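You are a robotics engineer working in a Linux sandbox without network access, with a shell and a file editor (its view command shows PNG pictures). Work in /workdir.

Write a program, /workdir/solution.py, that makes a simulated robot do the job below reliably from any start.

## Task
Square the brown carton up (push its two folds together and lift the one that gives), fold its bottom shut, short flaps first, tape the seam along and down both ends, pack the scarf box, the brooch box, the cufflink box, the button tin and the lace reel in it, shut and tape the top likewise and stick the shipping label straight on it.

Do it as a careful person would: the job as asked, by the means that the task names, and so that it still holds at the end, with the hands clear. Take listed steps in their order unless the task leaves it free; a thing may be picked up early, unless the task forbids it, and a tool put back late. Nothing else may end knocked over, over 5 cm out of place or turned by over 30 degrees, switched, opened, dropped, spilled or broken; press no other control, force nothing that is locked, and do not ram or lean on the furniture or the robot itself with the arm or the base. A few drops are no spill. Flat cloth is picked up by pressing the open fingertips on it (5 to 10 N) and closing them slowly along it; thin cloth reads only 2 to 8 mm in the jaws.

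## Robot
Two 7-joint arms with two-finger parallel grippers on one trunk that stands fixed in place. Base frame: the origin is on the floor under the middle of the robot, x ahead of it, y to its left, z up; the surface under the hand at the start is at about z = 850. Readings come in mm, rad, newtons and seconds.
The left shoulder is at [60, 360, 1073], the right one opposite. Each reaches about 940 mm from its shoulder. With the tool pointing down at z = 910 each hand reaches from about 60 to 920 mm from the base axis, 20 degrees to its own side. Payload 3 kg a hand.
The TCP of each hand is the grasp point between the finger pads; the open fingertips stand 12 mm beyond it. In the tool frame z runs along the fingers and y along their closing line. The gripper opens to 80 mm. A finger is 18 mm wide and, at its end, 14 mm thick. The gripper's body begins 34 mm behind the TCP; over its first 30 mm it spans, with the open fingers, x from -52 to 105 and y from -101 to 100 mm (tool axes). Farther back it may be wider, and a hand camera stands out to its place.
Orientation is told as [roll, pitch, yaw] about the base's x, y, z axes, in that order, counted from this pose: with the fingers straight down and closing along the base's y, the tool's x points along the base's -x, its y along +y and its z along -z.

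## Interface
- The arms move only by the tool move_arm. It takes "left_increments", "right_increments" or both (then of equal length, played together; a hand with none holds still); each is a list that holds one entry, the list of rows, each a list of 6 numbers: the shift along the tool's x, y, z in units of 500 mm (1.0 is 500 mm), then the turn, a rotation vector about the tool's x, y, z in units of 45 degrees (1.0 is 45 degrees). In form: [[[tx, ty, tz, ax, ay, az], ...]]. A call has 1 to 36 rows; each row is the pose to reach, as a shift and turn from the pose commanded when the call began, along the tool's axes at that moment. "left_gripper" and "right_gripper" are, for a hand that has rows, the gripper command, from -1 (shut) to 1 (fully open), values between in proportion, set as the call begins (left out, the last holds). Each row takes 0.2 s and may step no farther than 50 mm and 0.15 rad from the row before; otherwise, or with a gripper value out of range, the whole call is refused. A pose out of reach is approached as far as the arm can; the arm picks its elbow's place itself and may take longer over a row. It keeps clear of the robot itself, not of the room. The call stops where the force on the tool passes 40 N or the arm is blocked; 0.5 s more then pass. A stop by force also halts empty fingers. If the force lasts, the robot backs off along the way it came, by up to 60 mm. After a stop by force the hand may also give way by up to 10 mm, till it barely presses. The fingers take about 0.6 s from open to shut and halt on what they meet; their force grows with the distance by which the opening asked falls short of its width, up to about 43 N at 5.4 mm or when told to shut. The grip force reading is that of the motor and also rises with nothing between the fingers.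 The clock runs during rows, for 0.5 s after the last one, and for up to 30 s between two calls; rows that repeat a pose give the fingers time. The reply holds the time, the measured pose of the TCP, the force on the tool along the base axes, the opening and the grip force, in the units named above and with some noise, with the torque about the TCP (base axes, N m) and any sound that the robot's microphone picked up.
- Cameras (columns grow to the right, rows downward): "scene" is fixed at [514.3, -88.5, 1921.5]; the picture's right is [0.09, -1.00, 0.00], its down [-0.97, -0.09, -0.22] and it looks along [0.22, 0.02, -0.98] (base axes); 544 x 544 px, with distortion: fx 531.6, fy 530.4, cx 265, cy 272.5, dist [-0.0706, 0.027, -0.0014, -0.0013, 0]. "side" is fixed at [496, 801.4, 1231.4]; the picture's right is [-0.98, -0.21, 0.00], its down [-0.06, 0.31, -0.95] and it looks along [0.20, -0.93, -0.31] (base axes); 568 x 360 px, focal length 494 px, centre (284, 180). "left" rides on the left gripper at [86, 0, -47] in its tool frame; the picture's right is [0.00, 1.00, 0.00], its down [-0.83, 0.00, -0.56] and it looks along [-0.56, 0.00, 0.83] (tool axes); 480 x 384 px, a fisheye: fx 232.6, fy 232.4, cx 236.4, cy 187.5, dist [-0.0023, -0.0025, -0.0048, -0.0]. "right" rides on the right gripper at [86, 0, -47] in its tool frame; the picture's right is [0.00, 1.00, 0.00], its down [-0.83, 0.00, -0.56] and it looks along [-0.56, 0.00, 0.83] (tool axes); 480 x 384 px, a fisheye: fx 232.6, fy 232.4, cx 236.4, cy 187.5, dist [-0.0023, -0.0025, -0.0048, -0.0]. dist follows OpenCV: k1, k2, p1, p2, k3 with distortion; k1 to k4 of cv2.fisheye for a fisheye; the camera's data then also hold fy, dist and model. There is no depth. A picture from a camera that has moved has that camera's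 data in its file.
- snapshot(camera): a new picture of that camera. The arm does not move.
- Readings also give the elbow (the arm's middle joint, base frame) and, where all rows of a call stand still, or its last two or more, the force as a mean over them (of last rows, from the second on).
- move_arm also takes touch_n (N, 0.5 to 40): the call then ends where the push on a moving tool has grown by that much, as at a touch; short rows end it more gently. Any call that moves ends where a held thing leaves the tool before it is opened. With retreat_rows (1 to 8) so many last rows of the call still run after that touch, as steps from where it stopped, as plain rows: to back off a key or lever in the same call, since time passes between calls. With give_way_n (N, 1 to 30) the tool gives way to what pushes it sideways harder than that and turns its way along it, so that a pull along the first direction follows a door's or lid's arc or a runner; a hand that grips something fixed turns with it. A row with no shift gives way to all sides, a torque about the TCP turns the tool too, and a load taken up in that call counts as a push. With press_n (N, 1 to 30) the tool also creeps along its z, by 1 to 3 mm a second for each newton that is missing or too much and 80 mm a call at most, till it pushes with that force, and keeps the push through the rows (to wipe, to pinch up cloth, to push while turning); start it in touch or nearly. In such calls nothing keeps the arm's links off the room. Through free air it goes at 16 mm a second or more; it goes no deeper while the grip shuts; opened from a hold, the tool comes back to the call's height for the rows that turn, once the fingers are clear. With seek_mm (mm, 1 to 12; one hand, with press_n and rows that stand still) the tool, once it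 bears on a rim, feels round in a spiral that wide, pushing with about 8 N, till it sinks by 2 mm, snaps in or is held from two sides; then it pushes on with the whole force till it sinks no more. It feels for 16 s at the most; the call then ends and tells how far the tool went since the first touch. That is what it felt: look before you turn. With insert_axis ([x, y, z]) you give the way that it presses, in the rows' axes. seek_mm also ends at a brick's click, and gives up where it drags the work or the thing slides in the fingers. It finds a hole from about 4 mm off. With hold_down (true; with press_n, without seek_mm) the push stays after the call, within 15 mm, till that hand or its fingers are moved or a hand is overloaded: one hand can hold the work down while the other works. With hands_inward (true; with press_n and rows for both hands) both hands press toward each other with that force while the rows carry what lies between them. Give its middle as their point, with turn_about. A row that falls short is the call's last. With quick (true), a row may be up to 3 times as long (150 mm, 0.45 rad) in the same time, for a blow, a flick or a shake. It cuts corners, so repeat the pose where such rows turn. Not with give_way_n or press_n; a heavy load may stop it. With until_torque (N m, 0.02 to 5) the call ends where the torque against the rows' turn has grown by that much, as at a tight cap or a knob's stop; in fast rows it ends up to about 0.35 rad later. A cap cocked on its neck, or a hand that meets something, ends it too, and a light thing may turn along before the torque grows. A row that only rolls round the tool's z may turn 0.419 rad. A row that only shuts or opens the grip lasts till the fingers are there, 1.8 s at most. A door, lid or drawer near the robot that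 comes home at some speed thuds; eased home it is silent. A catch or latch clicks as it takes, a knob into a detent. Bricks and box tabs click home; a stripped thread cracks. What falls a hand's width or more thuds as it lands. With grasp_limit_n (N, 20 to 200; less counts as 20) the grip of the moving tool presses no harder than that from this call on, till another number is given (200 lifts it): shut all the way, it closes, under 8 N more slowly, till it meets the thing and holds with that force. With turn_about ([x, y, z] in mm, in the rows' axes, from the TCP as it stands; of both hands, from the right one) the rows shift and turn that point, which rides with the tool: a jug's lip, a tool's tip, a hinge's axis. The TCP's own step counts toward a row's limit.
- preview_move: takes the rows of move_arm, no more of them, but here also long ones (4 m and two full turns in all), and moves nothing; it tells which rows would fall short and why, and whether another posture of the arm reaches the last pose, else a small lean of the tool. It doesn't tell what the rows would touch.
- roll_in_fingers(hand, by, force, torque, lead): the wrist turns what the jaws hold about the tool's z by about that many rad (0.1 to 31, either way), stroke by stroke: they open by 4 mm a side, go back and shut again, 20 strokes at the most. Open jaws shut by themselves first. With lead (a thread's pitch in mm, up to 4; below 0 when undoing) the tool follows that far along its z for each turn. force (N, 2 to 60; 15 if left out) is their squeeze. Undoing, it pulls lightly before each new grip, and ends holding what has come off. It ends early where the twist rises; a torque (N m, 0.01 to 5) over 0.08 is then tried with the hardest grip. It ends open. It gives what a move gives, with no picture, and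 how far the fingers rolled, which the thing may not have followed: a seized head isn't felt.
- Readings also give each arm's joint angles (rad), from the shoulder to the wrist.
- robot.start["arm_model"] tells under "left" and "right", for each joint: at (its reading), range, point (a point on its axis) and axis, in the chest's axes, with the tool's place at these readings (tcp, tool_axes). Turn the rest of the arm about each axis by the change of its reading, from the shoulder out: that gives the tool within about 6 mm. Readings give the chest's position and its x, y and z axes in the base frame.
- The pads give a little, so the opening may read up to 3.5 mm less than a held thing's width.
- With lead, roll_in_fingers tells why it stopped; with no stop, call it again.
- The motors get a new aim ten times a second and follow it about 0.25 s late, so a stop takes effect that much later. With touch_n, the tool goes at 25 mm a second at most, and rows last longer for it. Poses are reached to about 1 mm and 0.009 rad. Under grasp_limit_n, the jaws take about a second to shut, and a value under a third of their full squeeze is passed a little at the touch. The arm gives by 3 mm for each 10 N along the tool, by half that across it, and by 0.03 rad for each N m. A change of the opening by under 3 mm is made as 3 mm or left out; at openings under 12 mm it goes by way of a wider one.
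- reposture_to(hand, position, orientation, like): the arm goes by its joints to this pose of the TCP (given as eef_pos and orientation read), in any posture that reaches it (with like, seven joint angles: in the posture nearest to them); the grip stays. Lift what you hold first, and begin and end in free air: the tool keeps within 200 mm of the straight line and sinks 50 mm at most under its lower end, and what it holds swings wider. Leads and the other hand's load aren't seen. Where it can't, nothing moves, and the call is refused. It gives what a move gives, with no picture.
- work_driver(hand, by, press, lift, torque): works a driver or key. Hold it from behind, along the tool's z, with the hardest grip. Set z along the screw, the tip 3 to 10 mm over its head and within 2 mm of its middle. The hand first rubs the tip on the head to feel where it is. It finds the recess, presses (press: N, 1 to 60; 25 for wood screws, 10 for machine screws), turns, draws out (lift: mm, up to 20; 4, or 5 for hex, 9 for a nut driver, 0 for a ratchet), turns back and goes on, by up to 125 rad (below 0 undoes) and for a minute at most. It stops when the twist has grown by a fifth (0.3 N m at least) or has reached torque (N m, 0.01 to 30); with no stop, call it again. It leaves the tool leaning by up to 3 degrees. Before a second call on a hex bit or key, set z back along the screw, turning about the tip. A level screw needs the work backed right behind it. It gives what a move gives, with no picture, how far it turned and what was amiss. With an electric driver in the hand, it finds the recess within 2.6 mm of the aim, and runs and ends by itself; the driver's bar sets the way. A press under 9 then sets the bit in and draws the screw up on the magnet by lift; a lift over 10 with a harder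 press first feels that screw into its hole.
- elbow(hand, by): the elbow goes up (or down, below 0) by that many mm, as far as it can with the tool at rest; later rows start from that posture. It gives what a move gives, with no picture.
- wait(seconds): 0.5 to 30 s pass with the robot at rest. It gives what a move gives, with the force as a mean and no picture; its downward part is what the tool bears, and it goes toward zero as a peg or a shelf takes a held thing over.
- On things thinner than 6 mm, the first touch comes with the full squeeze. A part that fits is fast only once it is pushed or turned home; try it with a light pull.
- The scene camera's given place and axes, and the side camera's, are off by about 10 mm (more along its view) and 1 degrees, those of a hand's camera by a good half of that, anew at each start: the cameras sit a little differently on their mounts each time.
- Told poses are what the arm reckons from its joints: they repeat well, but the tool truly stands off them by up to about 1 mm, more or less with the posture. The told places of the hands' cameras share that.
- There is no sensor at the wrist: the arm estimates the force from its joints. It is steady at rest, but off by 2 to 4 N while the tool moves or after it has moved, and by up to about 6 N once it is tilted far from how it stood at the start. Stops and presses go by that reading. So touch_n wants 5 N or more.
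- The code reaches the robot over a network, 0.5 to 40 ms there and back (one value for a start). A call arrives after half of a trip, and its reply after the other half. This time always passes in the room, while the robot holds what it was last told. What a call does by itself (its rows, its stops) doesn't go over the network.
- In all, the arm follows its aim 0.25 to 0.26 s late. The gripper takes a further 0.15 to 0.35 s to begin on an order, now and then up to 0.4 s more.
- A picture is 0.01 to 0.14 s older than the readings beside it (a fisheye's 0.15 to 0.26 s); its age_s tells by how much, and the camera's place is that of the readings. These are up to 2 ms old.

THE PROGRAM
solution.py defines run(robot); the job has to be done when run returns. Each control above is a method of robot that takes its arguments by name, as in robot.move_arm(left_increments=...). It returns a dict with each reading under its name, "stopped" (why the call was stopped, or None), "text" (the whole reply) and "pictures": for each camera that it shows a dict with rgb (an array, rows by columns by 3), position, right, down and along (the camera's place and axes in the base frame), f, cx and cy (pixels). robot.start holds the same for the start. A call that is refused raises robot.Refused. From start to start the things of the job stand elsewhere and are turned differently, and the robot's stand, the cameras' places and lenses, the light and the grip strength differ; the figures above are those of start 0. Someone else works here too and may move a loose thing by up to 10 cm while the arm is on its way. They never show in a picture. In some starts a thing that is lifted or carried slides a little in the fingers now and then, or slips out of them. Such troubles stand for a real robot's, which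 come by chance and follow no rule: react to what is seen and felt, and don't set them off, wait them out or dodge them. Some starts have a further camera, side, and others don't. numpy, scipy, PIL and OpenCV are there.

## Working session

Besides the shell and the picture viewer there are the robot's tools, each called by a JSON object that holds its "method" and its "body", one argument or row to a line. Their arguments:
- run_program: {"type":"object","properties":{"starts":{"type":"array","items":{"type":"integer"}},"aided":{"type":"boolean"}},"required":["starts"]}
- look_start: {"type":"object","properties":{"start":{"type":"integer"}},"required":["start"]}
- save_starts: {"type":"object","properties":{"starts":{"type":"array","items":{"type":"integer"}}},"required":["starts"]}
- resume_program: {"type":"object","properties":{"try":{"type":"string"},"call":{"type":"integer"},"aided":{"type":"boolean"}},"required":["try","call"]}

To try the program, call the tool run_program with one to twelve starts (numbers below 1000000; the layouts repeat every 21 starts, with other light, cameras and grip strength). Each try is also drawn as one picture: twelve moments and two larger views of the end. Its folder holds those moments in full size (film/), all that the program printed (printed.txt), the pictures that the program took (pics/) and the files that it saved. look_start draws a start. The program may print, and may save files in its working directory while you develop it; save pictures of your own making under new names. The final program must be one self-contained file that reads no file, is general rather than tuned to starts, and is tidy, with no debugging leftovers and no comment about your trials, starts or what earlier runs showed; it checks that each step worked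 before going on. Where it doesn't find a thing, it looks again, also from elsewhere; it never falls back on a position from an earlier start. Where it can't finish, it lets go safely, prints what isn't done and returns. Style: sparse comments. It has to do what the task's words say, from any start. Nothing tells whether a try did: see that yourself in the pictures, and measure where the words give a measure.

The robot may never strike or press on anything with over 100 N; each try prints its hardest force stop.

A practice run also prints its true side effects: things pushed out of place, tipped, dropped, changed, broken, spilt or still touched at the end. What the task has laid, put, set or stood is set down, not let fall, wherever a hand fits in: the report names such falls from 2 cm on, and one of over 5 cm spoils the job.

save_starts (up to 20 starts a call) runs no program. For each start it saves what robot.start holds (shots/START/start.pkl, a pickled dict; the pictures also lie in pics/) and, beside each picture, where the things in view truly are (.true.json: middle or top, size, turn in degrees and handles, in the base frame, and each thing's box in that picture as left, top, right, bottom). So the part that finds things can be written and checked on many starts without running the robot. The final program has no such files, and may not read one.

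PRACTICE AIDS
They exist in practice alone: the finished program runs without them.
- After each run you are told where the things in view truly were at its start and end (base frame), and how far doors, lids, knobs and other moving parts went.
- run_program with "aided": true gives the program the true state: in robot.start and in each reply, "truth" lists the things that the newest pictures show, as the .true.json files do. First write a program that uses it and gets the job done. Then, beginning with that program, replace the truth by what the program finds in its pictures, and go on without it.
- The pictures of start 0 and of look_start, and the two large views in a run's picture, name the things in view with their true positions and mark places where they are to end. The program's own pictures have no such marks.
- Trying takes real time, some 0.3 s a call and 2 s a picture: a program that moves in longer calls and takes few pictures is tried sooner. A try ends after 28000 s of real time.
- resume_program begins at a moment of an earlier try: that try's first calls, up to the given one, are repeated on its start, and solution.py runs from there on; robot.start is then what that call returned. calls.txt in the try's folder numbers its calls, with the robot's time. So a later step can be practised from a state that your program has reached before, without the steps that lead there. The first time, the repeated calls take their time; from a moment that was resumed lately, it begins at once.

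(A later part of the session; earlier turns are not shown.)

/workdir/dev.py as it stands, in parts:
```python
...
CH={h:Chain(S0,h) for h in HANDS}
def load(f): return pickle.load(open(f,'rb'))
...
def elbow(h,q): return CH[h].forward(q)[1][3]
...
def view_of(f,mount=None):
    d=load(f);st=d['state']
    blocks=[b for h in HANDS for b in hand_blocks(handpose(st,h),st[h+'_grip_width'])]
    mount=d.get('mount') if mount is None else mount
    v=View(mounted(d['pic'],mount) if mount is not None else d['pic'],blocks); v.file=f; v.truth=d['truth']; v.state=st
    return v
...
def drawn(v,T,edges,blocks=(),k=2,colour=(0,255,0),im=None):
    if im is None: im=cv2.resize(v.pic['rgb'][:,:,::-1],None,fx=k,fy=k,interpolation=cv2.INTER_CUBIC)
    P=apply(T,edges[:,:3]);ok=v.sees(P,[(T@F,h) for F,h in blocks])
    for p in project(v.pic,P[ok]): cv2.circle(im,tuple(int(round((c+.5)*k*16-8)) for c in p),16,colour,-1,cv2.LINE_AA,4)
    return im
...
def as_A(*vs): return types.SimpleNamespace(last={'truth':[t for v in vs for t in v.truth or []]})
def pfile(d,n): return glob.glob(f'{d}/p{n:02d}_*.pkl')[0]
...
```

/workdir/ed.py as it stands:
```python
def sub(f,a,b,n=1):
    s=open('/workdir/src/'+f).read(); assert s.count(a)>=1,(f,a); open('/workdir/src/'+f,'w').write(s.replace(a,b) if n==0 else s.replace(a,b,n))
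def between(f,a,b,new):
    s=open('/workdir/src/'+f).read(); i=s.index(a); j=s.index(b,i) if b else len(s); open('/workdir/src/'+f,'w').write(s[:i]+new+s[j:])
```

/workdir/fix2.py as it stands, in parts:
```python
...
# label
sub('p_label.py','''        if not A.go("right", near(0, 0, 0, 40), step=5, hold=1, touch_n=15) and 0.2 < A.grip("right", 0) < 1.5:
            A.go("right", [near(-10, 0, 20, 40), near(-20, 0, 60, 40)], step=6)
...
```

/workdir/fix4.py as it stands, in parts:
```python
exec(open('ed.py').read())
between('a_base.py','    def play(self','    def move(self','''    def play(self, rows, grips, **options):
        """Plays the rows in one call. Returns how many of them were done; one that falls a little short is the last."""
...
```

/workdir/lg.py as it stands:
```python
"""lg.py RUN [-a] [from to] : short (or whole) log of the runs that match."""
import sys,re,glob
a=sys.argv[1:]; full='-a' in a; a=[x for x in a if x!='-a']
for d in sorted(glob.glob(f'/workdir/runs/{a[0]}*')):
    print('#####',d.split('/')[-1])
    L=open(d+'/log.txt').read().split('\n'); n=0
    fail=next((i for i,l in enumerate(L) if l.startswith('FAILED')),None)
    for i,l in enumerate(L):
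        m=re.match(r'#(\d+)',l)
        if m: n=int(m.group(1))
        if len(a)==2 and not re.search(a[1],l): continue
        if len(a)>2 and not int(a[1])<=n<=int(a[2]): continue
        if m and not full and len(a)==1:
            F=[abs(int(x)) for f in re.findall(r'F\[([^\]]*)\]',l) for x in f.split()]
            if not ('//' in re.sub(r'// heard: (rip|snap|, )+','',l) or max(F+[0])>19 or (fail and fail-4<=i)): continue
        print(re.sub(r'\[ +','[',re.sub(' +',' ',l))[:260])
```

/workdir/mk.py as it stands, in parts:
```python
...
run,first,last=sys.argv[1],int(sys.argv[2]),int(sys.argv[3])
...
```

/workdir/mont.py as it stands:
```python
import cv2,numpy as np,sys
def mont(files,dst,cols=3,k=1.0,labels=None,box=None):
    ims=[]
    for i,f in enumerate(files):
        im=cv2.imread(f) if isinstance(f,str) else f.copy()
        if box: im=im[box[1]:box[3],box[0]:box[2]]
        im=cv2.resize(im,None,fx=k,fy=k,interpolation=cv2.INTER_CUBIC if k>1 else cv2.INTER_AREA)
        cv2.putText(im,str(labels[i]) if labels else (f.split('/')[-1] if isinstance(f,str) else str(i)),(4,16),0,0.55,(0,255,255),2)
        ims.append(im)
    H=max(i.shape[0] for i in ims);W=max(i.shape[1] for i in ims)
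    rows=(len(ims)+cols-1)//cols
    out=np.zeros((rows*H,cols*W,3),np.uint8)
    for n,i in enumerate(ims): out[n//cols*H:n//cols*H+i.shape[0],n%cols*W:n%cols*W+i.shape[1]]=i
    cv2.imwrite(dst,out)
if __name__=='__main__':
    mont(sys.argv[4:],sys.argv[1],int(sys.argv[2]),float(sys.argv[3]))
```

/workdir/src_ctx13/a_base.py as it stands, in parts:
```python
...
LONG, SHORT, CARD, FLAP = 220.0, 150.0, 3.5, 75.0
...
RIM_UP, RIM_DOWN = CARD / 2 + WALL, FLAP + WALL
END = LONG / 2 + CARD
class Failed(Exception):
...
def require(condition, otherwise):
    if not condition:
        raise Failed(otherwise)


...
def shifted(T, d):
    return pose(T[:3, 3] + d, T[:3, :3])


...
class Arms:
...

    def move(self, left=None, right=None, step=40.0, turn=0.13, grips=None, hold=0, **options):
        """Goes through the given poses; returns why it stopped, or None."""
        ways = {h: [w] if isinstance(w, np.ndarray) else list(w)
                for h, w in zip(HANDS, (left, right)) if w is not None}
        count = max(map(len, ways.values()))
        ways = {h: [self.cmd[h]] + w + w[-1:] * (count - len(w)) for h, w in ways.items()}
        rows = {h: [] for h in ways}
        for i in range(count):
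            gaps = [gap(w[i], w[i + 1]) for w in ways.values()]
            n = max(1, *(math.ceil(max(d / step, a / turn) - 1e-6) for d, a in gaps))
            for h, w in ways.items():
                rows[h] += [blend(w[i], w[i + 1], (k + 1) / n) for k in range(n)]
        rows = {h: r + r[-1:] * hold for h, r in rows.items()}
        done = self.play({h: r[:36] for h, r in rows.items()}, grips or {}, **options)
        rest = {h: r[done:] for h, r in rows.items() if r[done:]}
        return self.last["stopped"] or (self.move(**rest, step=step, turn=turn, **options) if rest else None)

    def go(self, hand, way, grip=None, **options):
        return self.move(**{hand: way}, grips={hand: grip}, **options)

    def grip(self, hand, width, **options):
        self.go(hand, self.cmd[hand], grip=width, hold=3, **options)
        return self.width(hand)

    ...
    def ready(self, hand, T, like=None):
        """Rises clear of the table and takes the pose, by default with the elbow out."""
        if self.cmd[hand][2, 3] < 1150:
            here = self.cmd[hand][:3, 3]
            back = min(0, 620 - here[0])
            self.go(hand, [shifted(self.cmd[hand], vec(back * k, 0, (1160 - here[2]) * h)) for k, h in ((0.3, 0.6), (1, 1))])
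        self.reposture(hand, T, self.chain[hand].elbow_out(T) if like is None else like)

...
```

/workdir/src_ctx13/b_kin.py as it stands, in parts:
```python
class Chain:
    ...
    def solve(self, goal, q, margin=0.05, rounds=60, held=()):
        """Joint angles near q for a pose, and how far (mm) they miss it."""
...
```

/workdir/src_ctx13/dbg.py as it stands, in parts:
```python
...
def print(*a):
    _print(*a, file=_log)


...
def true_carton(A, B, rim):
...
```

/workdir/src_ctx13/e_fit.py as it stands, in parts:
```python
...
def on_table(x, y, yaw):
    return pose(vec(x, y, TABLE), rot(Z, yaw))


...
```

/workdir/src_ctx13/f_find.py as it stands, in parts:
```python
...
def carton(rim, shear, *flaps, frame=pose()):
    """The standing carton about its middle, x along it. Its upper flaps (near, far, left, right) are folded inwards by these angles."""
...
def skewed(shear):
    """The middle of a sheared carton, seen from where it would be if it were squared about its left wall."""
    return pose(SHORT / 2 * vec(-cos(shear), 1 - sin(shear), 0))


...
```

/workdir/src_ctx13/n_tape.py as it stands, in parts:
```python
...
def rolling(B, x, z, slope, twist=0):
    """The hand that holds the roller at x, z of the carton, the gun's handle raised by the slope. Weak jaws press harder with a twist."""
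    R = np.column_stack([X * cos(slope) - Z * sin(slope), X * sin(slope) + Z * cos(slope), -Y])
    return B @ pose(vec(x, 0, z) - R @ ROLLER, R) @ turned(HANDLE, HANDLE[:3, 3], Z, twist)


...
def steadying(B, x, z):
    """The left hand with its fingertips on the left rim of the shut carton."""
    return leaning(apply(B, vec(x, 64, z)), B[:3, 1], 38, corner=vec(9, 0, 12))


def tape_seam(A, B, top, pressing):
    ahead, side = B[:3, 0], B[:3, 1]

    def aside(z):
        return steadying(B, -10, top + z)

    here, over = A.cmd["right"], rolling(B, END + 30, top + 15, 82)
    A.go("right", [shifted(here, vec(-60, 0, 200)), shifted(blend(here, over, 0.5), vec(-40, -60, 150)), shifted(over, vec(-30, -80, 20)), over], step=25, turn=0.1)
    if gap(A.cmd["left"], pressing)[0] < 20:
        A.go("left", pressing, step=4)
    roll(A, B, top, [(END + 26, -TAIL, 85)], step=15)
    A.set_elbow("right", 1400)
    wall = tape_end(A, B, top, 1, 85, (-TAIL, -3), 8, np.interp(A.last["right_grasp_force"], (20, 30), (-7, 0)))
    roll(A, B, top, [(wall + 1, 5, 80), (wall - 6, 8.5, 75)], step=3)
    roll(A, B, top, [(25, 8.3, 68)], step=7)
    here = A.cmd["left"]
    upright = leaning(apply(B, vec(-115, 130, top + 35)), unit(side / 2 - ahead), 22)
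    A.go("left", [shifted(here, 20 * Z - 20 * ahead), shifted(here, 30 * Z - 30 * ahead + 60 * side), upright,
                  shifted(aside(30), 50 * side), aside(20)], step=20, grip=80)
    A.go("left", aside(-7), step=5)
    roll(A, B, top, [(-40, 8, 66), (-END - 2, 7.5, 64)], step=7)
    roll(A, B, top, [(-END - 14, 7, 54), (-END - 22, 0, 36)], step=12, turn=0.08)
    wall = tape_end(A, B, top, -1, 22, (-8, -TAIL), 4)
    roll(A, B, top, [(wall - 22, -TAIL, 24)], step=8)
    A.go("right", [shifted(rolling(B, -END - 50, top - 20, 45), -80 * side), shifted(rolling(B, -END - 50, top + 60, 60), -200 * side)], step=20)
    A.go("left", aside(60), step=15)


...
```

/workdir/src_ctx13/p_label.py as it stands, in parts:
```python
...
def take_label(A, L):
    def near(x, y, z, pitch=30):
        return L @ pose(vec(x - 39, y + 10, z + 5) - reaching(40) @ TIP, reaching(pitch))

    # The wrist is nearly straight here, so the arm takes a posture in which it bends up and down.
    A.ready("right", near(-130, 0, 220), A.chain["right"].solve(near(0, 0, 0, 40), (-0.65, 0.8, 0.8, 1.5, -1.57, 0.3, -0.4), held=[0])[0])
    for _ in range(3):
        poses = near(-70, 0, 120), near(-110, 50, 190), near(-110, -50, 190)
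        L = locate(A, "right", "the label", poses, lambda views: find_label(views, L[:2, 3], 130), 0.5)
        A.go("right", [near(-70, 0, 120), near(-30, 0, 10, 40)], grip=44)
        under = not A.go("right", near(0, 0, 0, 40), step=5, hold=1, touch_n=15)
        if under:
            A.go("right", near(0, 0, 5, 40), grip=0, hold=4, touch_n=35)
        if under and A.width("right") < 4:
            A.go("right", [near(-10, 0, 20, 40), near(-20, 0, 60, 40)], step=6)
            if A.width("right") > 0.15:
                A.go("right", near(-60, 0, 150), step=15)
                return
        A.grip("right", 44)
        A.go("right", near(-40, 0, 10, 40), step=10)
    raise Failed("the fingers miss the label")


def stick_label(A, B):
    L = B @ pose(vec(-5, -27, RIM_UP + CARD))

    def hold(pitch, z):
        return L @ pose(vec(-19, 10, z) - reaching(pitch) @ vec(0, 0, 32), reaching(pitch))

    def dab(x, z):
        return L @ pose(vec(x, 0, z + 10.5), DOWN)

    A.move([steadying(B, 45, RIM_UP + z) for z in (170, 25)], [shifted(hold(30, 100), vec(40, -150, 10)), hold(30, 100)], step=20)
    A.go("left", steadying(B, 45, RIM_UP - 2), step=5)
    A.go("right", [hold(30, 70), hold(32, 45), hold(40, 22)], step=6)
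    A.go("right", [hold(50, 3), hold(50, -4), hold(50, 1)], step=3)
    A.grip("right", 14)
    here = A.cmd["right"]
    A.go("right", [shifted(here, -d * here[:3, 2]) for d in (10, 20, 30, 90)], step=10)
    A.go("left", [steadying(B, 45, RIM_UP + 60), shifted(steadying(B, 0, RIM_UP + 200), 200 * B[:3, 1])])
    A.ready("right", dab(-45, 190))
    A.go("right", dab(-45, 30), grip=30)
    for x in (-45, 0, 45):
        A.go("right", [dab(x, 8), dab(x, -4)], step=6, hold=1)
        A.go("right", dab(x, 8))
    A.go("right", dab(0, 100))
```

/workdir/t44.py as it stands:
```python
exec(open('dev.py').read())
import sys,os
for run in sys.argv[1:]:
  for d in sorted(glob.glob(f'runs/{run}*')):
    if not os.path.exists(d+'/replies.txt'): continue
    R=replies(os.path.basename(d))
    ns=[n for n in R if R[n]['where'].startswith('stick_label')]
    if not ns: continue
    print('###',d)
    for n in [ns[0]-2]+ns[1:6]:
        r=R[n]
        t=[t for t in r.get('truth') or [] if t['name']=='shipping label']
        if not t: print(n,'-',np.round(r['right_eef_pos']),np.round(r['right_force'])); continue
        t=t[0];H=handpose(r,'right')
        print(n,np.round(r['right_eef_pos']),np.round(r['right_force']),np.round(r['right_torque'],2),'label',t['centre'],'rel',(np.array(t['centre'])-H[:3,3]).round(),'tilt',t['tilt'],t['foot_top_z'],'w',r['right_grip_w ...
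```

```bash
cd /workdir && cat > t48.py <<'E'
exec(open('dev.py').read())
c=CH['right']
B=on_table(674,-41,-11)
for top in (RIM_UP+CARD,RIM_DOWN+CARD):
 for slope in (22,12):
  for z in (-8,-55):
    T=rolling(B,-END-26,top+z,slope)
    s=''
    for q1 in (0.3,0.0,-0.3,-0.6):
        q,m=c.solve(T,(q1,-0.3,0.6-q1,2.7,2.7,0.85,-0.8),held=[0],margin=0.0,rounds=200)
        s+=' | q5 %.2f q4 %.2f q6 %.2f m%.0f e%s'%(q[4],q[3],q[5],m,elbow('right',q).round())
    print(int(top),slope,z,T[:3,3].round(),s)
E
python3 t48.py
```

```text
106 22 -8 [ 378.   18. 1048.]  | q5 2.80 q4 2.74 q6 0.81 m0 e[  10. -331. 1394.] | q5 2.80 q4 2.76 q6 0.86 m0 e[ -28. -297. 1381.] | q5 2.83 q4 2.79 q6 0.98 m0 e[-106. -227. 1320.] | q5 2.86 q4 2.77 q6 1.30 m38 e[-141. -123. 1174.]
106 22 -55 [ 378.   18. 1001.]  | q5 2.84 q4 2.76 q6 0.94 m0 e[  58. -317. 1397.] | q5 2.85 q4 2.77 q6 0.96 m0 e[  36. -298. 1393.] | q5 2.86 q4 2.78 q6 1.01 m2 e[  -8. -259. 1376.] | q5 2.86 q4 2.76 q6 1.17 m25 e[ -41. -191. 1333.]
106 12 -8 [ 364.   20. 1018.]  | q5 2.86 q4 2.80 q6 0.97 m10 e[  34. -323. 1396.] | q5 2.86 q4 2.81 q6 1.00 m12 e[   5. -297. 1389.] | q5 2.86 q4 2.81 q6 1.07 m19 e[ -46. -247. 1360.] | q5 2.86 q4 2.77 q6 1.23 m44 e[ -14. -210. 1353.]
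106 12 -55 [364.  20. 971.]  | q5 2.86 q4 2.80 q6 1.12 m11 e[  95. -307. 1393.] | q5 2.86 q4 2.80 q6 1.13 m12 e[  89. -300. 1393.] | q5 2.86 q4 2.80 q6 1.15 m14 e[  84. -290. 1391.] | q5 2.86 q4 2.79 q6 1.17 m18 e[ 109. -295. 1389.]
179 22 -8 [ 378.   18. 1121.]  | q5 2.67 q4 2.68 q6 0.65 m0 e[ -45. -347. 1382.] | q5 2.64 q4 2.71 q6 0.75 m0 e[ -97. -298. 1353.] | q5 2.65 q4 2.76 q6 0.97 m0 e[-170. -210. 1250.] | q5 2.81 q4 2.79 q6 1.37 m26 e[-154. -116. 1040.]
179 22 -55 [ 378.   18. 1074.]  | q5 2.76 q4 2.73 q6 0.75 m0 e[ -13. -337. 1391.] | q5 2.75 q4 2.74 q6 0.82 m0 e[ -57. -297. 1371.] | q5 2.77 q4 2.78 q6 0.97 m0 e[-140. -217. 1288.] | q5 2.86 q4 2.79 q6 1.38 m37 e[-152. -115. 1032.]
179 12 -8 [ 364.   20. 1091.]  | q5 2.85 q4 2.76 q6 0.77 m0 e[ -39. -342. 1384.] | q5 2.83 q4 2.77 q6 0.84 m0 e[ -93. -294. 1354.] | q5 2.86 q4 2.81 q6 1.00 m2 e[-187. -200. 1215.] | q5 2.86 q4 2.79 q6 1.37 m52 e[-153. -115. 1036.]
179 12 -55 [ 364.   20. 1044.]  | q5 2.86 q4 2.79 q6 0.90 m7 e[   4. -331. 1393.] | q5 2.86 q4 2.80 q6 0.94 m8 e[ -37. -296. 1378.] | q5 2.86 q4 2.81 q6 1.03 m16 e[-114. -224. 1314.] | q5 2.86 q4 2.77 q6 1.28 m54 e[ -96. -154. 1272.]
```

```bash
cd /workdir && cat > fix7.py <<'E'
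exec(open('ed.py').read())
sub('a_base.py','''grips=None, hold=0, **options):''','''grips=None, hold=0, patience=12, **options):''')
sub('a_base.py','''        return self.last["stopped"] or (self.move(**rest, step=step, turn=turn, **options) if rest else None)
''','''        if self.last["stopped"] or not rest:
            return self.last["stopped"]
        require(patience, "an arm keeps falling short of its way")
        return self.move(**rest, step=step, turn=turn, patience=patience - 1, **options)
''')
sub('p_label.py','''    # The wrist is nearly straight here, so the arm takes a posture in which it bends up and down.
    A.ready("right", near(-130, 0, 220), A.chain["right"].solve(near(0, 0, 0, 40), (-0.65, 0.8, 0.8, 1.5, -1.57, 0.3, -0.4), held=[0])[0])
''','''    # With the elbow up the wrist would be straight here, so the elbow goes far out.
    A.ready("right", near(-130, 0, 220), A.chain["right"].solve(near(-130, 0, 220), (-1.1, 0.95, 1.5, 1.8, -2, 0.6, -0.5), held=[1])[0])
''')
between('p_label.py','''    A.go("right", [hold(30, 70)''','''    A.go("left", [steadying(B, 45, RIM_UP + 60)''','''    for press in (3, 5, 7):
        A.go("right", [hold(30, 70), hold(32, 45), hold(40, 22)], step=6)
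        A.go("right", [hold(48, 7), hold(50, 3), hold(50, -12)], step=2.5, touch_n=9)
        here = A.cmd["right"]
        A.go("right", [shifted(here, -press * Z)] * 5 + [shifted(here, 2 * Z)], step=2)
        A.grip("right", 14)
        A.go("right", [shifted(here, -d * here[:3, 2]) for d in (10, 20, 30, 90)], step=10)
        if A.grip("right", 0) < 0.15:
            break
    else:
        raise Failed("the label keeps sticking to the fingers")
''')
sub('n_tape.py','''[(-END - 14, 7, 54), (-END - 22, 0, 36)]''','''[(-END - 26, 7, 56), (-END - 38, 0, 36)]''')
E
python3 fix7.py && sed -n 28,62p src/p_label.py && cat mk.py && python3 mk.py 078_start44 8 8
```

```text
    raise Failed("the fingers miss the label")


def stick_label(A, B):
    L = B @ pose(vec(-5, -27, RIM_UP + CARD))

    def hold(pitch, z):
        return L @ pose(vec(-19, 10, z) - reaching(pitch) @ vec(0, 0, 32), reaching(pitch))

    def dab(x, z):
        return L @ pose(vec(x, 0, z + 10.5), DOWN)

    A.move([steadying(B, 45, RIM_UP + z) for z in (170, 25)], [shifted(hold(30, 100), vec(40, -150, 10)), hold(30, 100)], step=20)
    A.go("left", steadying(B, 45, RIM_UP - 2), step=5)
    for press in (3, 5, 7):
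        A.go("right", [hold(30, 70), hold(32, 45), hold(40, 22)], step=6)
        A.go("right", [hold(48, 7), hold(50, 3), hold(50, -12)], step=2.5, touch_n=9)
        here = A.cmd["right"]
        A.go("right", [shifted(here, -press * Z)] * 5 + [shifted(here, 2 * Z)], step=2)
        A.grip("right", 14)
        A.go("right", [shifted(here, -d * here[:3, 2]) for d in (10, 20, 30, 90)], step=10)
        if A.grip("right", 0) < 0.15:
            break
    else:
        raise Failed("the label keeps sticking to the fingers")
    A.go("left", [steadying(B, 45, RIM_UP + 60), shifted(steadying(B, 0, RIM_UP + 200), 200 * B[:3, 1])])
    A.ready("right", dab(-45, 190))
    A.go("right", dab(-45, 30), grip=30)
    for x in (-45, 0, 45):
        A.go("right", [dab(x, 8), dab(x, -4)], step=6, hold=1)
        A.go("right", dab(x, 8))
    A.go("right", dab(0, 100))
"""mk.py RUN STEP LAST [exp files]: builds a solution that goes on at that step of the run, and tells the call."""
import sys,re,subprocess,glob
run,first,last=sys.argv[1],int(sys.argv[2]),int(sys.argv[3])
d=glob.glob(f'/workdir/runs/{run}*')[0]
open('/tmp/state.py','w').write(f"\nFIRST, LAST, STATE = {first}, {last}, {open(f'{d}/state{first}.bin','rb').read()!r}\n")
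subprocess.run(['/workdir/build.sh','/tmp/state.py']+sys.argv[4:])
m=re.search(rf'=== ({first} \w+|end) t=([\d.]+)',open(d+'/log.txt').read())
calls=[l.split() for l in open(d+'/calls.txt') if l[0].isdigit()]
print(d.split('/')[-1],'t',m.group(2),[c for c in calls if abs(float(c[1])-float(m.group(2)))<0.11])
078_start44 t 782.7 [['374', '782.7', 's', 'move_arm'], ['375', '782.7', 's', 'snapshot']]
```

{"method": "resume_program", "body": {
  "try": "078_start44",
  "call": 375,
  "aided": true
}}

```text
start 44: the program ran to its end; ended at 842 s after 31 calls; force stops 0; side effects: none; picture: runs/079_start44/film.png
truly, at the start (base frame, mm): brown carton middle [715.0, -14.0, 852.0], turned -95.0 degrees; scarf box middle [686.0, 278.0, 872.0], turned 83.0 degrees; brown carton inside top [671.0, -11.0, 928.0], turned -95.0 degrees; brooch box middle [764.0, 220.0, 871.0], turned 83.0 degrees; cufflink box middle [776.0, 315.0, 873.0], turned 83.0 degrees; button tin middle [847.0, 210.0, 873.0], turned 83.0 degrees; lace reel middle [858.0, 305.0, 873.0], turned 83.0 degrees; shipping label middle [984.0, -318.0, 925.0], turned -89.0 degrees; brown carton back bottom flap middle [615.0, -157.0, 861.0], turned to 0.0 degrees (shut 90.0, open 0.0); brown carton right bottom flap middle [616.0, -192.0, 854.0], turned to -0.0 degrees (shut 90.0, open 0.0); brown carton back wall middle [703.0, -164.0, 861.0], turned to 178.0 degrees (shut 90.0, open 0.0); brown carton right wall middle [701.0, -199.0, 854.0], turned to 2.0 degrees (shut 90.0, open 0.0); order board middle [770.0, 268.0, 854.0], turned 83.0 degrees; brown carton left bottom flap middle [633.0, 27.0, 858.0], turned to 0.0 degrees (shut 90.0, open 0.0); brown carton front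 bottom flap middle [627.0, -7.0, 852.0], turned to 0.0 degrees (shut 90.0, open 0.0); brown carton back top flap middle [792.0, -171.0, 861.0], turned to 0.0 degrees (shut 90.0, open 0.0)
truly, at the end (base frame, mm): brown carton middle [675.0, -116.0, 902.0], turned 169.0 degrees; scarf box middle [688.0, -59.0, 868.0], turned 80.0 degrees; brown carton inside top [689.0, -40.0, 858.0], turned 169.0 degrees; brooch box middle [683.0, -88.0, 895.0], turned 80.0 degrees; cufflink box middle [693.0, -33.0, 897.0], turned 80.0 degrees; button tin middle [683.0, -88.0, 923.0], turned 63.0 degrees; lace reel middle [691.0, -33.0, 927.0], turned 94.0 degrees; shipping label middle [679.0, -64.0, 955.0], turned -101.0 degrees; brown carton front top flap middle [682.0, -78.0, 953.0], turned to 90.2 degrees (shut 90.0, open 0.0); brown carton right top flap middle [616.0, -26.0, 949.0], turned to 89.9 degrees (shut 90.0, open 0.0); brown carton back top flap middle [695.0, -2.0, 953.0], turned to 90.2 degrees (shut 90.0, open 0.0); brown carton left top flap middle [761.0, -54.0, 949.0], turned to 89.9 degrees (shut 90.0, open 0.0); brown carton right wall middle [579.0, -20.0, 903.0], turned to 89.2 degrees (shut 90.0, open 0.0); brown carton back wall middle [702.0, 36.0, 903.0], turned to 90.8 degrees (shut 90.0, open 0.0); brown carton front bottom flap middle [682.0, -78.0, 852.0], turned to 89.8 degrees (shut 90.0, open 0.0); brown carton left wall middle [798.0, -60.0, 903.0], turned to 89.2 degrees (shut 90.0, open 0.0)
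truly, parts that move: brown carton back bottom flap turns from 90 (shut) to 0 (open) degrees: 0 at the start, -68 to 90.3 on the way, 89.8 at the end; brown carton right bottom flap turns from 90 (shut) to 0 (open) degrees: -0 at the start, -0 to 121.4 on the way, 89.7 at the end; brown carton back wall turns from 90 (shut) to 0 (open) degrees: 178 at the start, 45 to 178 on the way, 90.8 at the end; brown carton right wall turns from 90 (shut) to 0 (open) degrees: 2 at the start, 2 to 135 on the way, 89.2 at the end; brown carton left bottom flap turns from 90 (shut) to 0 (open) degrees: 0 at the start, -0.3 to 113 on the way, 89.7 at the end; brown carton front bottom flap turns from 90 (shut) to 0 (open) degrees: 0 at the start, -67.9 to 90.3 on the way, 89.8 at the end; brown carton back top flap turns from 90 (shut) to 0 (open) degrees: 0 at the start, -82.5 to 90.3 on the way, 90.2 at the end; brown carton left wall turns from 90 (shut) to 0 (open) degrees: 2 at the start, 2 to 135 on the way, 89.2 at the end
```

```bash
cd /workdir && python3 lg.py 079_start44 -a 1 40 | cut -c1-170; python3 t44.py 079 | cut -c1-200
```

```text
##### 079_start44
#1 784s take_label:1295 |r [621 -122 1160] F[0 0 -1] w79.8 :: W89 at [690 -39 903] 171
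#2 787s take_label:1295 reposture_to |r [803 -311 1158] F[-1 0 0] w79.8 q[-1.1 0.9 1.5 1.8 -1.9 0.6 -0.4] :: W89 at [690 -39 902] 171
#3 789s take_label:1298 |r [862 -309 1056] F[-1 -1 0] w79.8 :: W89 at [690 -39 902] 171
SEEN p1 label [985.3 -317.4 1.4] err [1.3 0.6 0.4] score 0.73 cpu 0.1
#5 790s take_label:1299 |r [906 -310 947] F[-2 -2 1] w43.8 :: W89 at [690 -39 902] 171
#6 792s take_label:1300 |r [936 -309 936] F[-2 -1 2] w43.8 :: W89 at [690 -39 902] 171
#7 794s take_label:1302 |r [937 -309 948] F[1 -2 10] w0.4 g35 :: W89 at [690 -39 902] 171
#8 797s take_label:1304 |r [916 -310 997] F[1 0 -2] w0.4 :: W89 at [690 -39 902] 171
#9 799s take_label:1306 |r [877 -311 1086] F[-1 -1 0] w0.4 :: W89 at [690 -39 902] 171
#10 804s stick_label:1322 |l [743 17 994] F[0 -1 -1] w80.0 |r [634 -47 1072] F[-2 0 0] w0.4 :: W89 at [690 -39 903] 171
#11 806s stick_label:1323 |l [744 18 971] F[-2 -1 4] w80.0 :: W89 at [690 -39 903] 171
#12 809s stick_label:1325 |r [636 -47 999] F[-1 0 1] w0.4 :: W89 at [690 -39 903] 171
#13 812s stick_label:1326 |r [640 -48 983] F[-1 -1 1] w0.4 // stopped in row 10 (right hand): the force on the tool changed by as much as was asked; the commanded pose no
#14 814s stick_label:1328 |r [640 -47 984] F[-1 -1 0] w0.4 :: W89 at [690 -40 902] 170
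#15 816s stick_label:1329 |r [641 -48 984] F[0 0 0] w14.4 :: W89 at [690 -40 903] 170
#16 818s stick_label:1330 |r [584 -38 1051] F[-2 0 0] w14.4 :: W89 at [688 -40 902] 170
#17 820s stick_label:1331 |r [584 -38 1051] F[-3 1 1] w0.0 g25 :: W89 at [688 -40 902] 170
#18 822s stick_label:1335 |l [731 222 1168] F[1 -2 -2] w80.0 :: W89 at [688 -40 903] 170
#19 824s stick_label:1336 |r [584 -39 1161] F[-1 0 1] w0.0 :: W89 at [688 -40 902] 170
#20 826s stick_label:1336 reposture_to |r [634 -57 1157] F[-1 3 0] w0.0 q[0. 0.3 0.6 1.5 -0.2 1.4 0.8] :: W89 at [688 -40 903] 170
#21 828s stick_label:1337 |r [634 -56 997] F[-1 0 0] w30.0 :: W89 at [688 -40 903] 170
#22 830s stick_label:1339 |r [634 -56 968] F[-2 -2 9] w30.0 :: W89 at [688 -40 903] 170
#23 830s stick_label:1340 |r [634 -56 975] F[1 0 0] w30.0 :: W89 at [688 -40 903] 170
#24 833s stick_label:1339 |r [678 -63 968] F[-4 0 8] w30.0 :: W89 at [688 -40 903] 169
#25 834s stick_label:1340 |r [678 -63 975] F[1 0 -1] w30.0 :: W89 at [688 -40 903] 169
#26 837s stick_label:1339 |r [723 -71 968] F[-4 0 7] w30.0 :: W89 at [688 -40 903] 169
#27 837s stick_label:1340 |r [723 -71 975] F[0 0 -1] w30.0 :: W89 at [688 -40 903] 169
#28 839s stick_label:1341 |r [678 -64 1068] F[-1 0 -1] w30.0 :: W89 at [688 -40 903] 170
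#29 842s watch:856 |r [630 -123 1135] F[0 -2 -1] w80.0 :: W89 at [688 -40 903] 170
SEEN p2 carton [689.9 -25.6 -10.7] [89 90 90 90 90] score 0.31 err [0. 14.4 -0.2] [-2. 0. 0. -0. -0.] cpu 0.2
SEEN p3 label [678.1 -64. -10.7] err [-0.9 -0.1 0.3] score 0.71 cpu 0.1
=== end t=841.6

### runs/079_start44
8 [ 916. -310.  997.] [ 1. -0. -2.] [-0.02  0.07 -0.03] label [959.0, -318.0, 962.0] rel [ 43.  -8. -35.] tilt 41 [925.0, 998.0] w 0.4
11 [ 634.  -47. 1072.] [-2.  1.  0.] [-0.09  0.02 -0.18] label [673.0, -63.0, 1037.0] rel [ 39. -16. -36.] tilt 43 [1000.0, 1073.0] w 0.4
12 [636. -47. 999.] [-1.  0.  1.] [ 0.    0.16 -0.01] label [684.0, -64.0, 977.0] rel [ 48. -17. -22.] tilt 22 [955.0, 1000.0] w 0.4
13 [640. -48. 983.] [-1. -1.  1.] [0.16 0.04 0.04] label [687.0, -65.0, 970.0] rel [ 47. -18. -13.] tilt 1 [955.0, 985.0] w 0.4
14 [640. -47. 984.] [-1. -1.  0.] [0.18 0.13 0.02] label [687.0, -65.0, 970.0] rel [ 47. -18. -14.] tilt 1 [955.0, 985.0] w 0.4
15 [641. -48. 984.] [-0. -0. -0.] [ 0.07  0.11 -0.04] label [685.0, -64.0, 968.0] rel [ 44. -16. -16.] tilt 1 [955.0, 981.0] w 14.4
```

```bash
cd /workdir && grep -h "SEEN.*carton.*\[.. 90 90 90 90\]" runs/07[5-9]*/log.txt | sed -E 's/.*score ([0-9.]+) err \[ *([-0-9.]+) +([-0-9.]+) +([-0-9.]+) *\].*/\1 \2 \3 \4/' | awk '{ if ($2>3||$2<-3||$3>3||$3<-3||$4>1.5||$4<-1.5) print; n++ } END {print n}'; grep -n "def watch" -A22 src/m_steps.py; grep -n "def carton_model\|def find_carton" -A32 src/f_find.py src/e_fit.py | head -90
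```

```text
0.35 -4.2 -1.9 -0.1
0.49 -1.6 -3.1 0.3
0.29 -4.5 10.6 -2.5
0.31 0. 14.4 -0.2
59
166:def watch(A, B, rim, shape, play, least=-90, what="the carton"):
167-    """Looks at the carton from its right side until it is seen with at least these angles. Returns its frame."""
168-    poses = [viewing(apply(B, (rim - 10) * Z), 300, heading(B) + side, dip) for side, dip in ((65, 50), (45, 45), (80, 42))]
169-    spreads = iter(((12, 6), (50, 15), (110, 30)))
170-
171-    def find(views):
172-        seen, angles, score = find_carton(views, B, rim, shape, play, next(spreads))
173-        return seen, score * all(angles >= least)
174-
175-    return locate(A, "right", what, poses, find, 0.29)
176-
177-
178-def sideways(B, pitch, lean=0.0):
179-    """Axes of the right hand with its jaws along the seam and its camera to the right."""
180-    return B[:3, :3] @ rot(X, -lean) @ aim(vec(sin(pitch), 0, -cos(pitch)), -Y)
181-
182-
183-# A push on a short flap skews the open tube and turns the flap towards the held wall. So it is pushed close to that wall, whose
184-# upright flap guides it in, and the finger drifts off the guide. Columns: angle, radius, y, pitch, lean, angle of the guide.
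185-FAR = np.array([(-15, 53, 37, 22, -20, -5), (20, 54, 37, 16, -20, -4), (50, 54, 25, 6, -14, -2), (78, 54, 13, -2, -9, -1),
186-                (102, 54, 13, -2, -8, -1), (112, 53, 13, -1, -6, -22), (128, 50, 13, 3, -2, -36)])
187-NEAR = np.array([(-25, 64, 22, 42, -20, -3), (30, 64, 22, 42, -20, -2), (65, 60, 18, 42, -12, 2), (90, 57, 17, 42, -5, 2),
188-                 (104, 56, 17, 40, -3, 0), (128, 50, 17, 24, 0, -24)])
src/f_find.py:137:def find_carton(views, near, rim, shape, play, spread=(12, 6)):
src/f_find.py-138-    place, shape, score = fit(views, functools.partial(carton, rim), spot(near @ skewed(shape[0])), spread, shape, play)
src/f_find.py-139-    return on_table(*place) @ inv(skewed(shape[0])), shape, score
src/f_find.py-140-
src/f_find.py-141-
src/f_find.py-142-def find_tube(views, near):
src/f_find.py-143-    """The frame of the opened carton that lies on its long wall, and the angle at which its short walls stand."""
src/f_find.py-144-    lying = pose(vec(0, -FLAP - WALL / 2, SHORT / 2 + CARD), rot(X, -90))
src/f_find.py-145-    place, shape, score = fit(views, lambda a: carton(RIM_DOWN, 180 - a, 0, 0, 0, 0, frame=lying @ skewed(180 - a)), spot(near), (25, 10), (50,), (45,))
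src/f_find.py-146-    return on_table(*place), shape[0], score
```

```bash
cd /workdir && cat src/e_fit.py; sed -n 1,42p src/f_find.py; cat t42.py
```

```text
BINS = 12


def block(T, xs, ys, zs):
    """A box given by its extents in the frame T, as its own frame and half sizes."""
    span = np.array([xs, ys, zs], float)
    return T @ pose(span.mean(1)), np.abs(span[:, 1] - span[:, 0]) / 2


def hand_blocks(T, width):
    half = width / 2
    return [block(T, (-23, 23), (-104, 104), (-100, -31)), block(T, (-55, -20), (-19, 19), (-85, -40)),
            block(T, (-46, 46), (-46, 46), (-300, -100)),
            block(T, (-12, 12), (half - 2, half + 28), (-34, 15)), block(T, (-12, 12), (2 - half, -half - 28), (-34, 15))]


def hand_points(poses, width):
    parts = [((-20, 20), (-100, 100), (-100, -34)), ((-52, -30), (-17, 17), (-82, -42)), ((76, 110), (-17, 17), (-80, -45)),
             ((-38, 38), (-38, 38), (-230, -105)), ((-9, 9), (-width / 2 - 16, -width / 2), (-34, 12)), ((-9, 9), (width / 2, width / 2 + 16), (-34, 12))]
    cloud = np.vstack([np.stack(np.meshgrid(*[np.linspace(a, b, round((b - a) / 16) + 2) for a, b in part]), -1).reshape(-1, 3) for part in parts])
    return np.vstack([apply(T, cloud) for T in poses])


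def clearance(points, blocks):
    """How near the points come to the boxes; below zero inside."""
    gaps = [np.abs(apply(inv(F), points)) - half for F, half in blocks]
    return min(((np.linalg.norm(np.maximum(g, 0), axis=1) + np.minimum(g.max(1), 0)).min() for g in gaps), default=math.inf)


def hidden(eye, points, blocks, slack=0.0):
    """Which points a box stands in front of."""
    out = np.zeros(points.shape[:-1], bool)
    for T, half in blocks:
        start, way = apply(inv(T), eye), (points - eye) @ T[:3, :3] + 1e-9
        a, b = (-half + slack - start) / way, (half - slack - start) / way
        enter, leave = np.minimum(a, b).max(-1), np.maximum(a, b).min(-1)
        out |= (enter < leave) & (leave > 0) & (enter < 1)
    return out


def outline(corners, closed=True, step=9.0):
    """Points along a chain of corners, each with the direction of its edge."""
    corners = np.asarray(corners, float)
    parts = []
    for a, b in zip(corners, np.roll(corners, -1, 0) if closed else corners[1:]):
        n = max(1, round(np.linalg.norm(b - a) / step))
        parts.append(np.c_[a + np.outer((np.arange(n) + 0.5) / n, b - a), np.tile(unit(b - a), (n, 1))])
    return np.vstack(parts)


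def rectangle(xs, ys, z, step=9.0):
    return outline([(xs[0], ys[0], z), (xs[1], ys[0], z), (xs[1], ys[1], z), (xs[0], ys[1], z)], step=step)


def circle(x, y, z, radius, count=28):
    a = np.arange(count) * 2 * math.pi / count
    return np.c_[x + radius * np.cos(a), y + radius * np.sin(a), z + 0 * a, -np.sin(a), np.cos(a), 0 * a]


def carried(T, edges):
    return np.c_[apply(T, edges[:, :3]), edges[:, 3:] @ T[:3, :3].T]


def on_table(x, y, yaw):
    return pose(vec(x, y, TABLE), rot(Z, yaw))


class View:
    """A picture with how well an edge of each direction fits each of its pixels."""

    def __init__(self, pic, blocks):
        self.pic, self.blocks, self.maps = pic, blocks, {}
        image = cv2.GaussianBlur(np.log(pic["rgb"].astype(np.float32) + 12), (0, 0), 0.8)
        gx, gy = (cv2.Scharr(image, -1, *d) / 32 for d in ((1, 0), (0, 1)))
        xx, xy, yy = ((a * b).sum(2) for a, b in ((gx, gx), (gx, gy), (gy, gy)))
        local = cv2.GaussianBlur(cv2.dilate(np.sqrt(xx + yy), np.ones((5, 5))), (0, 0), 1.5)
        rows, columns = np.indices(xx.shape)
        lens = np.hypot(columns - pic["cx"], rows - pic["cy"]) < 232
        self.sharp = []
        for k in range(BINS):
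            c, s = cos(180 * k / BINS), sin(180 * k / BINS)
            along, across = xx * c * c + 2 * xy * c * s + yy * s * s, xx * s * s - 2 * xy * c * s + yy * c * c
            self.sharp.append(lens * np.maximum(np.sqrt(np.abs(across)) - 1.5 * np.sqrt(np.abs(along)), 0) / (local + 0.035))

    def scores(self, points, directions, blur):
        if blur not in self.maps:
            wide = np.ones((2 * blur + 1,) * 2)
            self.maps[blur] = np.vstack([cv2.GaussianBlur(cv2.dilate(m, wide), (0, 0), 0.6 * blur) if blur else m for m in self.sharp])
        height = len(self.sharp[0])
        px = project(self.pic, points)
        d = project(self.pic, points + directions) - px
        k = np.round(np.arctan2(d[..., 1], d[..., 0]) * BINS / math.pi) % BINS
        rows = np.where((px[..., 1] > 1) & (px[..., 1] < height - 2), px[..., 1] + k * height, -9)
        return cv2.remap(self.maps[blur], px[..., 0].astype(np.float32), rows.astype(np.float32), cv2.INTER_LINEAR)

    def sees(self, points, blocks=()):
        px, eye = project(self.pic, points), self.pic["position"]
        inside = (np.hypot(px[..., 0] - self.pic["cx"], px[..., 1] - self.pic["cy"]) < 230) & (px[..., 1] > 2) & (px[..., 1] < 380)
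        return inside & ~hidden(eye, points, self.blocks) & ~hidden(eye, points, blocks, 0.6)


def fit(views, model, place, spread, shape=(), play=()):
    """Lays a model's edges on the pictures. It stands on the table at place (x, y, yaw), give or take the spread (mm, degrees);
    the angles of its shape may differ by their play. Returns place, shape and how well the edges fit, from 0 to 1."""
    place, shape, reach = np.array(place, float), np.array(shape, float), vec(*np.broadcast_to(spread[0], 2), spread[1])
    low, high = shape - play, shape + play
    size = np.linalg.norm(model(*shape)[0][:, :2], axis=1).max()
    scale = np.mean([np.linalg.norm(v.pic["position"] - vec(*place[:2], TABLE + 60)) / v.pic["f"] for v in views])

    def seen(angles):
        T, (edges, blocks) = on_table(*place), model(*angles)
        return [np.flatnonzero(v.sees(apply(T, edges[:, :3]), [(T @ F, half) for F, half in blocks])) for v in views]

    def rate(places, angles, shown, blur):
        edges, total = model(*angles)[0], np.zeros(len(places))
        c, s = np.cos(np.radians(places[:, 2:])), np.sin(np.radians(places[:, 2:]))
        for view, use in zip(views, shown):
            if len(use):
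                x, y, z, dx, dy, dz = edges[use].T
                points = np.stack([places[:, :1] + c * x - s * y, places[:, 1:2] + s * x + c * y, TABLE + z + 0 * c], -1)
                total += view.scores(points, np.stack([c * dx - s * dy, s * dx + c * dy, dz + 0 * c], -1), blur).sum(1)
        return total

    def variants(i, by, count):
        return [np.where(np.arange(len(shape)) == i, a, shape) for a in np.unique(np.clip(shape[i] + by * np.arange(-count, count + 1), low[i], high[i]))]

    first = step = max(4.0, min(9.0, reach[0] / 6))
    while step > 0.3:
        blur, shown, steps = round(0.55 * step / scale - 0.2), seen(shape), vec(step, step, math.degrees(step / size))
        axes = [p + d * np.arange(-round(r / d), round(r / d) + 1) for p, r, d in zip(place, reach, steps)]
        places = np.stack(np.meshgrid(*axes), -1).reshape(-1, 3)
        shapes = variants(0, 0.6 * step, math.ceil(play[0] / 0.6 / step) if step == first else 2) if len(shape) else [shape]
        thin = 1 + len(shapes) * len(places) * sum(map(len, shown)) // 8000000
        parts = np.array_split(places, len(places) // 3000 + 1)
        rates = np.array([np.concatenate([rate(part, a, [use[::thin] for use in shown], blur) for part in parts]) for a in shapes])
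        i, j = np.unravel_index(rates.argmax(), rates.shape)
        shape, place = shapes[i], places[j]
        shown = seen(shape)
        for i in range(1, len(shape)):
            options = variants(i, 0.8 * step, math.ceil(play[i] / 0.8 / step) if step > 1.4 else 4)
            shape = max(options, key=lambda a: rate(place[None], a, shown, blur)[0])
        reach, step = (1.5 if step == first else 1) * steps * (reach > 0), step / 2
    shown = seen(shape)
    return place, shape, rate(place[None], shape, shown, 0)[0] / max(sum(map(len, shown)), len(model(*shape)[0]) / 5)


def heading(T):
    return math.degrees(math.atan2(T[1, 0], T[0, 0]))


def spot(T):
    return vec(T[0, 3], T[1, 3], heading(T))


def likeness(view, colour):
    """How much each pixel has that colour, whatever the light."""
    image = np.log(cv2.GaussianBlur(view.pic["rgb"].astype(np.float32), (0, 0), 1) + 12)
    off = image - np.log(vec(*colour) + 12).astype(np.float32)
    shade = off.mean(2, keepdims=True)
    return np.exp(-((off - shade) ** 2).sum(2) / 0.06 - (shade[..., 0] / 0.8) ** 4)


def patches(views, colour, height, radius, middle, reach, count=1):
    """The places within reach of the middle where a patch of that colour and radius lies at that height, best first."""
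    cell = 4.0
    xs, ys = (c + np.arange(-r - 40, r + 41, cell) for c, r in zip(middle, np.broadcast_to(reach, 2)))
    points = np.stack([*np.meshgrid(xs, ys), np.full((len(ys), len(xs)), TABLE + height)], -1)
    shown = [v.sees(points) for v in views]
    share = sum(sample(v.pic, points, likeness(v, colour)) * s for v, s in zip(views, shown)) / (sum(shown) + 0.3)
    rate = cv2.GaussianBlur(share, (0, 0), 0.5 * radius / cell) - 0.7 * cv2.GaussianBlur(share, (0, 0), 1.5 * radius / cell)
    rate, points = rate[10:-10, 10:-10], points[10:-10, 10:-10]
    peaks = rate == cv2.dilate(rate, np.ones((13, 13)))
    return [(points[peaks][i, :2], rate[peaks][i]) for i in np.argsort(-rate[peaks])[:count]]


def rigid(edges, *blocks):
    return lambda: (edges, blocks)


def find_edge(views):
    """The x of the table's front edge."""
    edge = rigid(outline([(0, -500, 0), (0, 500, 0)], False, 16))
    place, _, score = max((fit(views, edge, (x, 0, 0), ((12, 0), 2)) for x in range(450, 660, 20)), key=lambda f: f[2])
    return place[0], score


exec(open("dev.py").read())
import multiprocessing as mp
def cases(only=sys.argv[1:]):
    out=[]
    for d in sorted(glob.glob("runs/0[7-9]*_start*")):
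        if int(d[5:8])<74: continue
        L=open(d+"/log.txt").read().split("\n")
        for i,l in enumerate(L):
            m=re.match(r"SEEN p(\d+) carton .*?\] \[([^\]]*)\]",l)
            if m and "watch" in L[i-1] and " err " in l:
                a=[int(x) for x in m[2].split()]
                kind="short" if a[4]<20 else "long" if "take_gun" in "".join(L[i+1:i+4]) else "shut"
                if not only or kind in only: out.append((d,int(m[1]),kind))
    return out
ARG={"short":((88,50,50,-2,-33),(10,35,35,6,15)),"long":((89,90,90,90,87),(3,0,0,20,20)),"shut":((90,)*5,(4,0,0,0,0))}
def one(c):
    d,n,kind=c
    v=view_of(pfile(d,n));_,B,rim,shape=load(f"{d}/p{n:02d}.fit")
    t=true_carton(as_A(v),B,rim)
    rng=np.random.default_rng(n);res=[]
    for k in range(8):
        near=t[0]@pose(vec(*rng.uniform(-9,9,2),0),rot(Z,rng.uniform(-6,6)))
        T,s,sc=find_carton([v],near,rim,*ARG[kind],(12,6))
        res.append((*spot(inv(t[0]@skewed(t[1][0]))@T@skewed(s[0])),s[0]-t[1][0],sc))
    return c,np.array(res)
if __name__=="__main__":
    cv2.setNumThreads(1)
    with mp.Pool() as p: R=p.map(one,cases())
    for kind in sys.argv[1:] or ARG:
        E=np.vstack([r for c,r in R if c[2]==kind]);print(kind,len(E),"mean",E.mean(0),"rms",np.sqrt((E**2).mean(0))[:4],"max",np.abs(E).max(0)[:4],"min score",E[:,4].min().round(2))
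    for c,r in R:
        if np.abs(r[:,:2]).max()>3.5: print(c);print(r)
```

```bash
cd /workdir && grep -l "err \[ *-4.5 *10.6" runs/07[5-9]*/log.txt; grep -h "err \[ *-4.5 *10.6" -B1 runs/07[5-9]*/log.txt; sed -n 99,140p src/f_find.py; cat > t49.py <<'E'
exec(open("dev.py").read())
ims=[]
for d,n in (('runs/079_start44',2),):
    v=view_of(pfile(d,n));_,B,rim,shape=load(f"{d}/p{n:02d}.fit")
    e,b=carton(rim,*shape); im=drawn(v,B@skewed(shape[0]),e,b,k=2)
    t=true_carton(as_A(v),B,rim); e,b=carton(rim,*t[1]); im=drawn(v,t[0]@skewed(t[1][0]),e,b,k=2,colour=(0,0,255),im=im)
    cv2.imwrite('v/a.png',im)
E
python3 t49.py
```

```text
runs/078_start38/log.txt
#397 832s watch:853 |r [612 -123 1135] F[0 2 1] w79.6 :: W89 at [673 -41 902] 169
SEEN p44 carton [669.3 -30.  -13.3] [93 90 90 90 90] score 0.29 err [-4.5 10.6 -2.5] [ 3.  0.  0. -0. -0.] cpu 0.2

SURE = 0.18


def find_thing(views, name, near, reach, base=7):
    """The middle of a thing's top, x along its length, and how well both its edges and its colour fit."""
    size, colour = THINGS[name][:2]
    found = []
    for middle, share in patches(views, colour, base + size[2], size[1] / 2, near, reach, 3):
        if share > 0.04:
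            place, _, score = fit(views, solid(size, base), (*middle, 0), (12 + (size[0] - size[1]) / 2, 90 * (size[0] != size[1])))
            found.append((shifted(on_table(*place), (base + size[2] + 1) * Z), score * share**0.5))
    return max(found, key=lambda f: f[1], default=(None, 0))


@functools.cache
def sheet(length, height):
    return np.vstack([outline([(-length / 2, y, 0), (-length / 2, y, height), (length / 2, y, height), (length / 2, y, 0)], step=12)
                      for y in (0, CARD)])


def carton(rim, shear, *flaps, frame=pose()):
    """The standing carton about its middle, x along it. Its upper flaps (near, far, left, right) are folded inwards by these angles."""
    across, end = SHORT / 2 * vec(cos(shear), sin(shear), 0), vec(sin(shear), -cos(shear), 0)
    sides = ((-LONG / 2 * X, -end, SHORT, SUNK), (LONG / 2 * X, end, SHORT, SUNK), (across, Y, LONG, 0), (-across, -Y, LONG, 0))
    panels = []
    for (middle, out, length, sunk), angle in zip(sides, flaps):
        side = frame @ pose(middle, np.column_stack([vec(out[1], -out[0], 0), out, Z]))
        panels += [(side @ pose(sunk * Z), length, rim - 2 * sunk), (turned(side @ pose((rim - sunk) * Z), apply(side, vec(0, CARD / 2, rim - sunk)), side[:3, 0], angle), length - 5, FLAP)]
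    return (np.vstack([carried(T, sheet(length, height)) for T, length, height in panels]),
            [block(T, (-length / 2, length / 2), (0, CARD), (0, height)) for T, length, height in panels])


def skewed(shear):
    """The middle of a sheared carton, seen from where it would be if it were squared about its left wall."""
    return pose(SHORT / 2 * vec(-cos(shear), 1 - sin(shear), 0))


def find_carton(views, near, rim, shape, play, spread=(12, 6)):
    place, shape, score = fit(views, functools.partial(carton, rim), spot(near @ skewed(shape[0])), spread, shape, play)
    return on_table(*place) @ inv(skewed(shape[0])), shape, score
```

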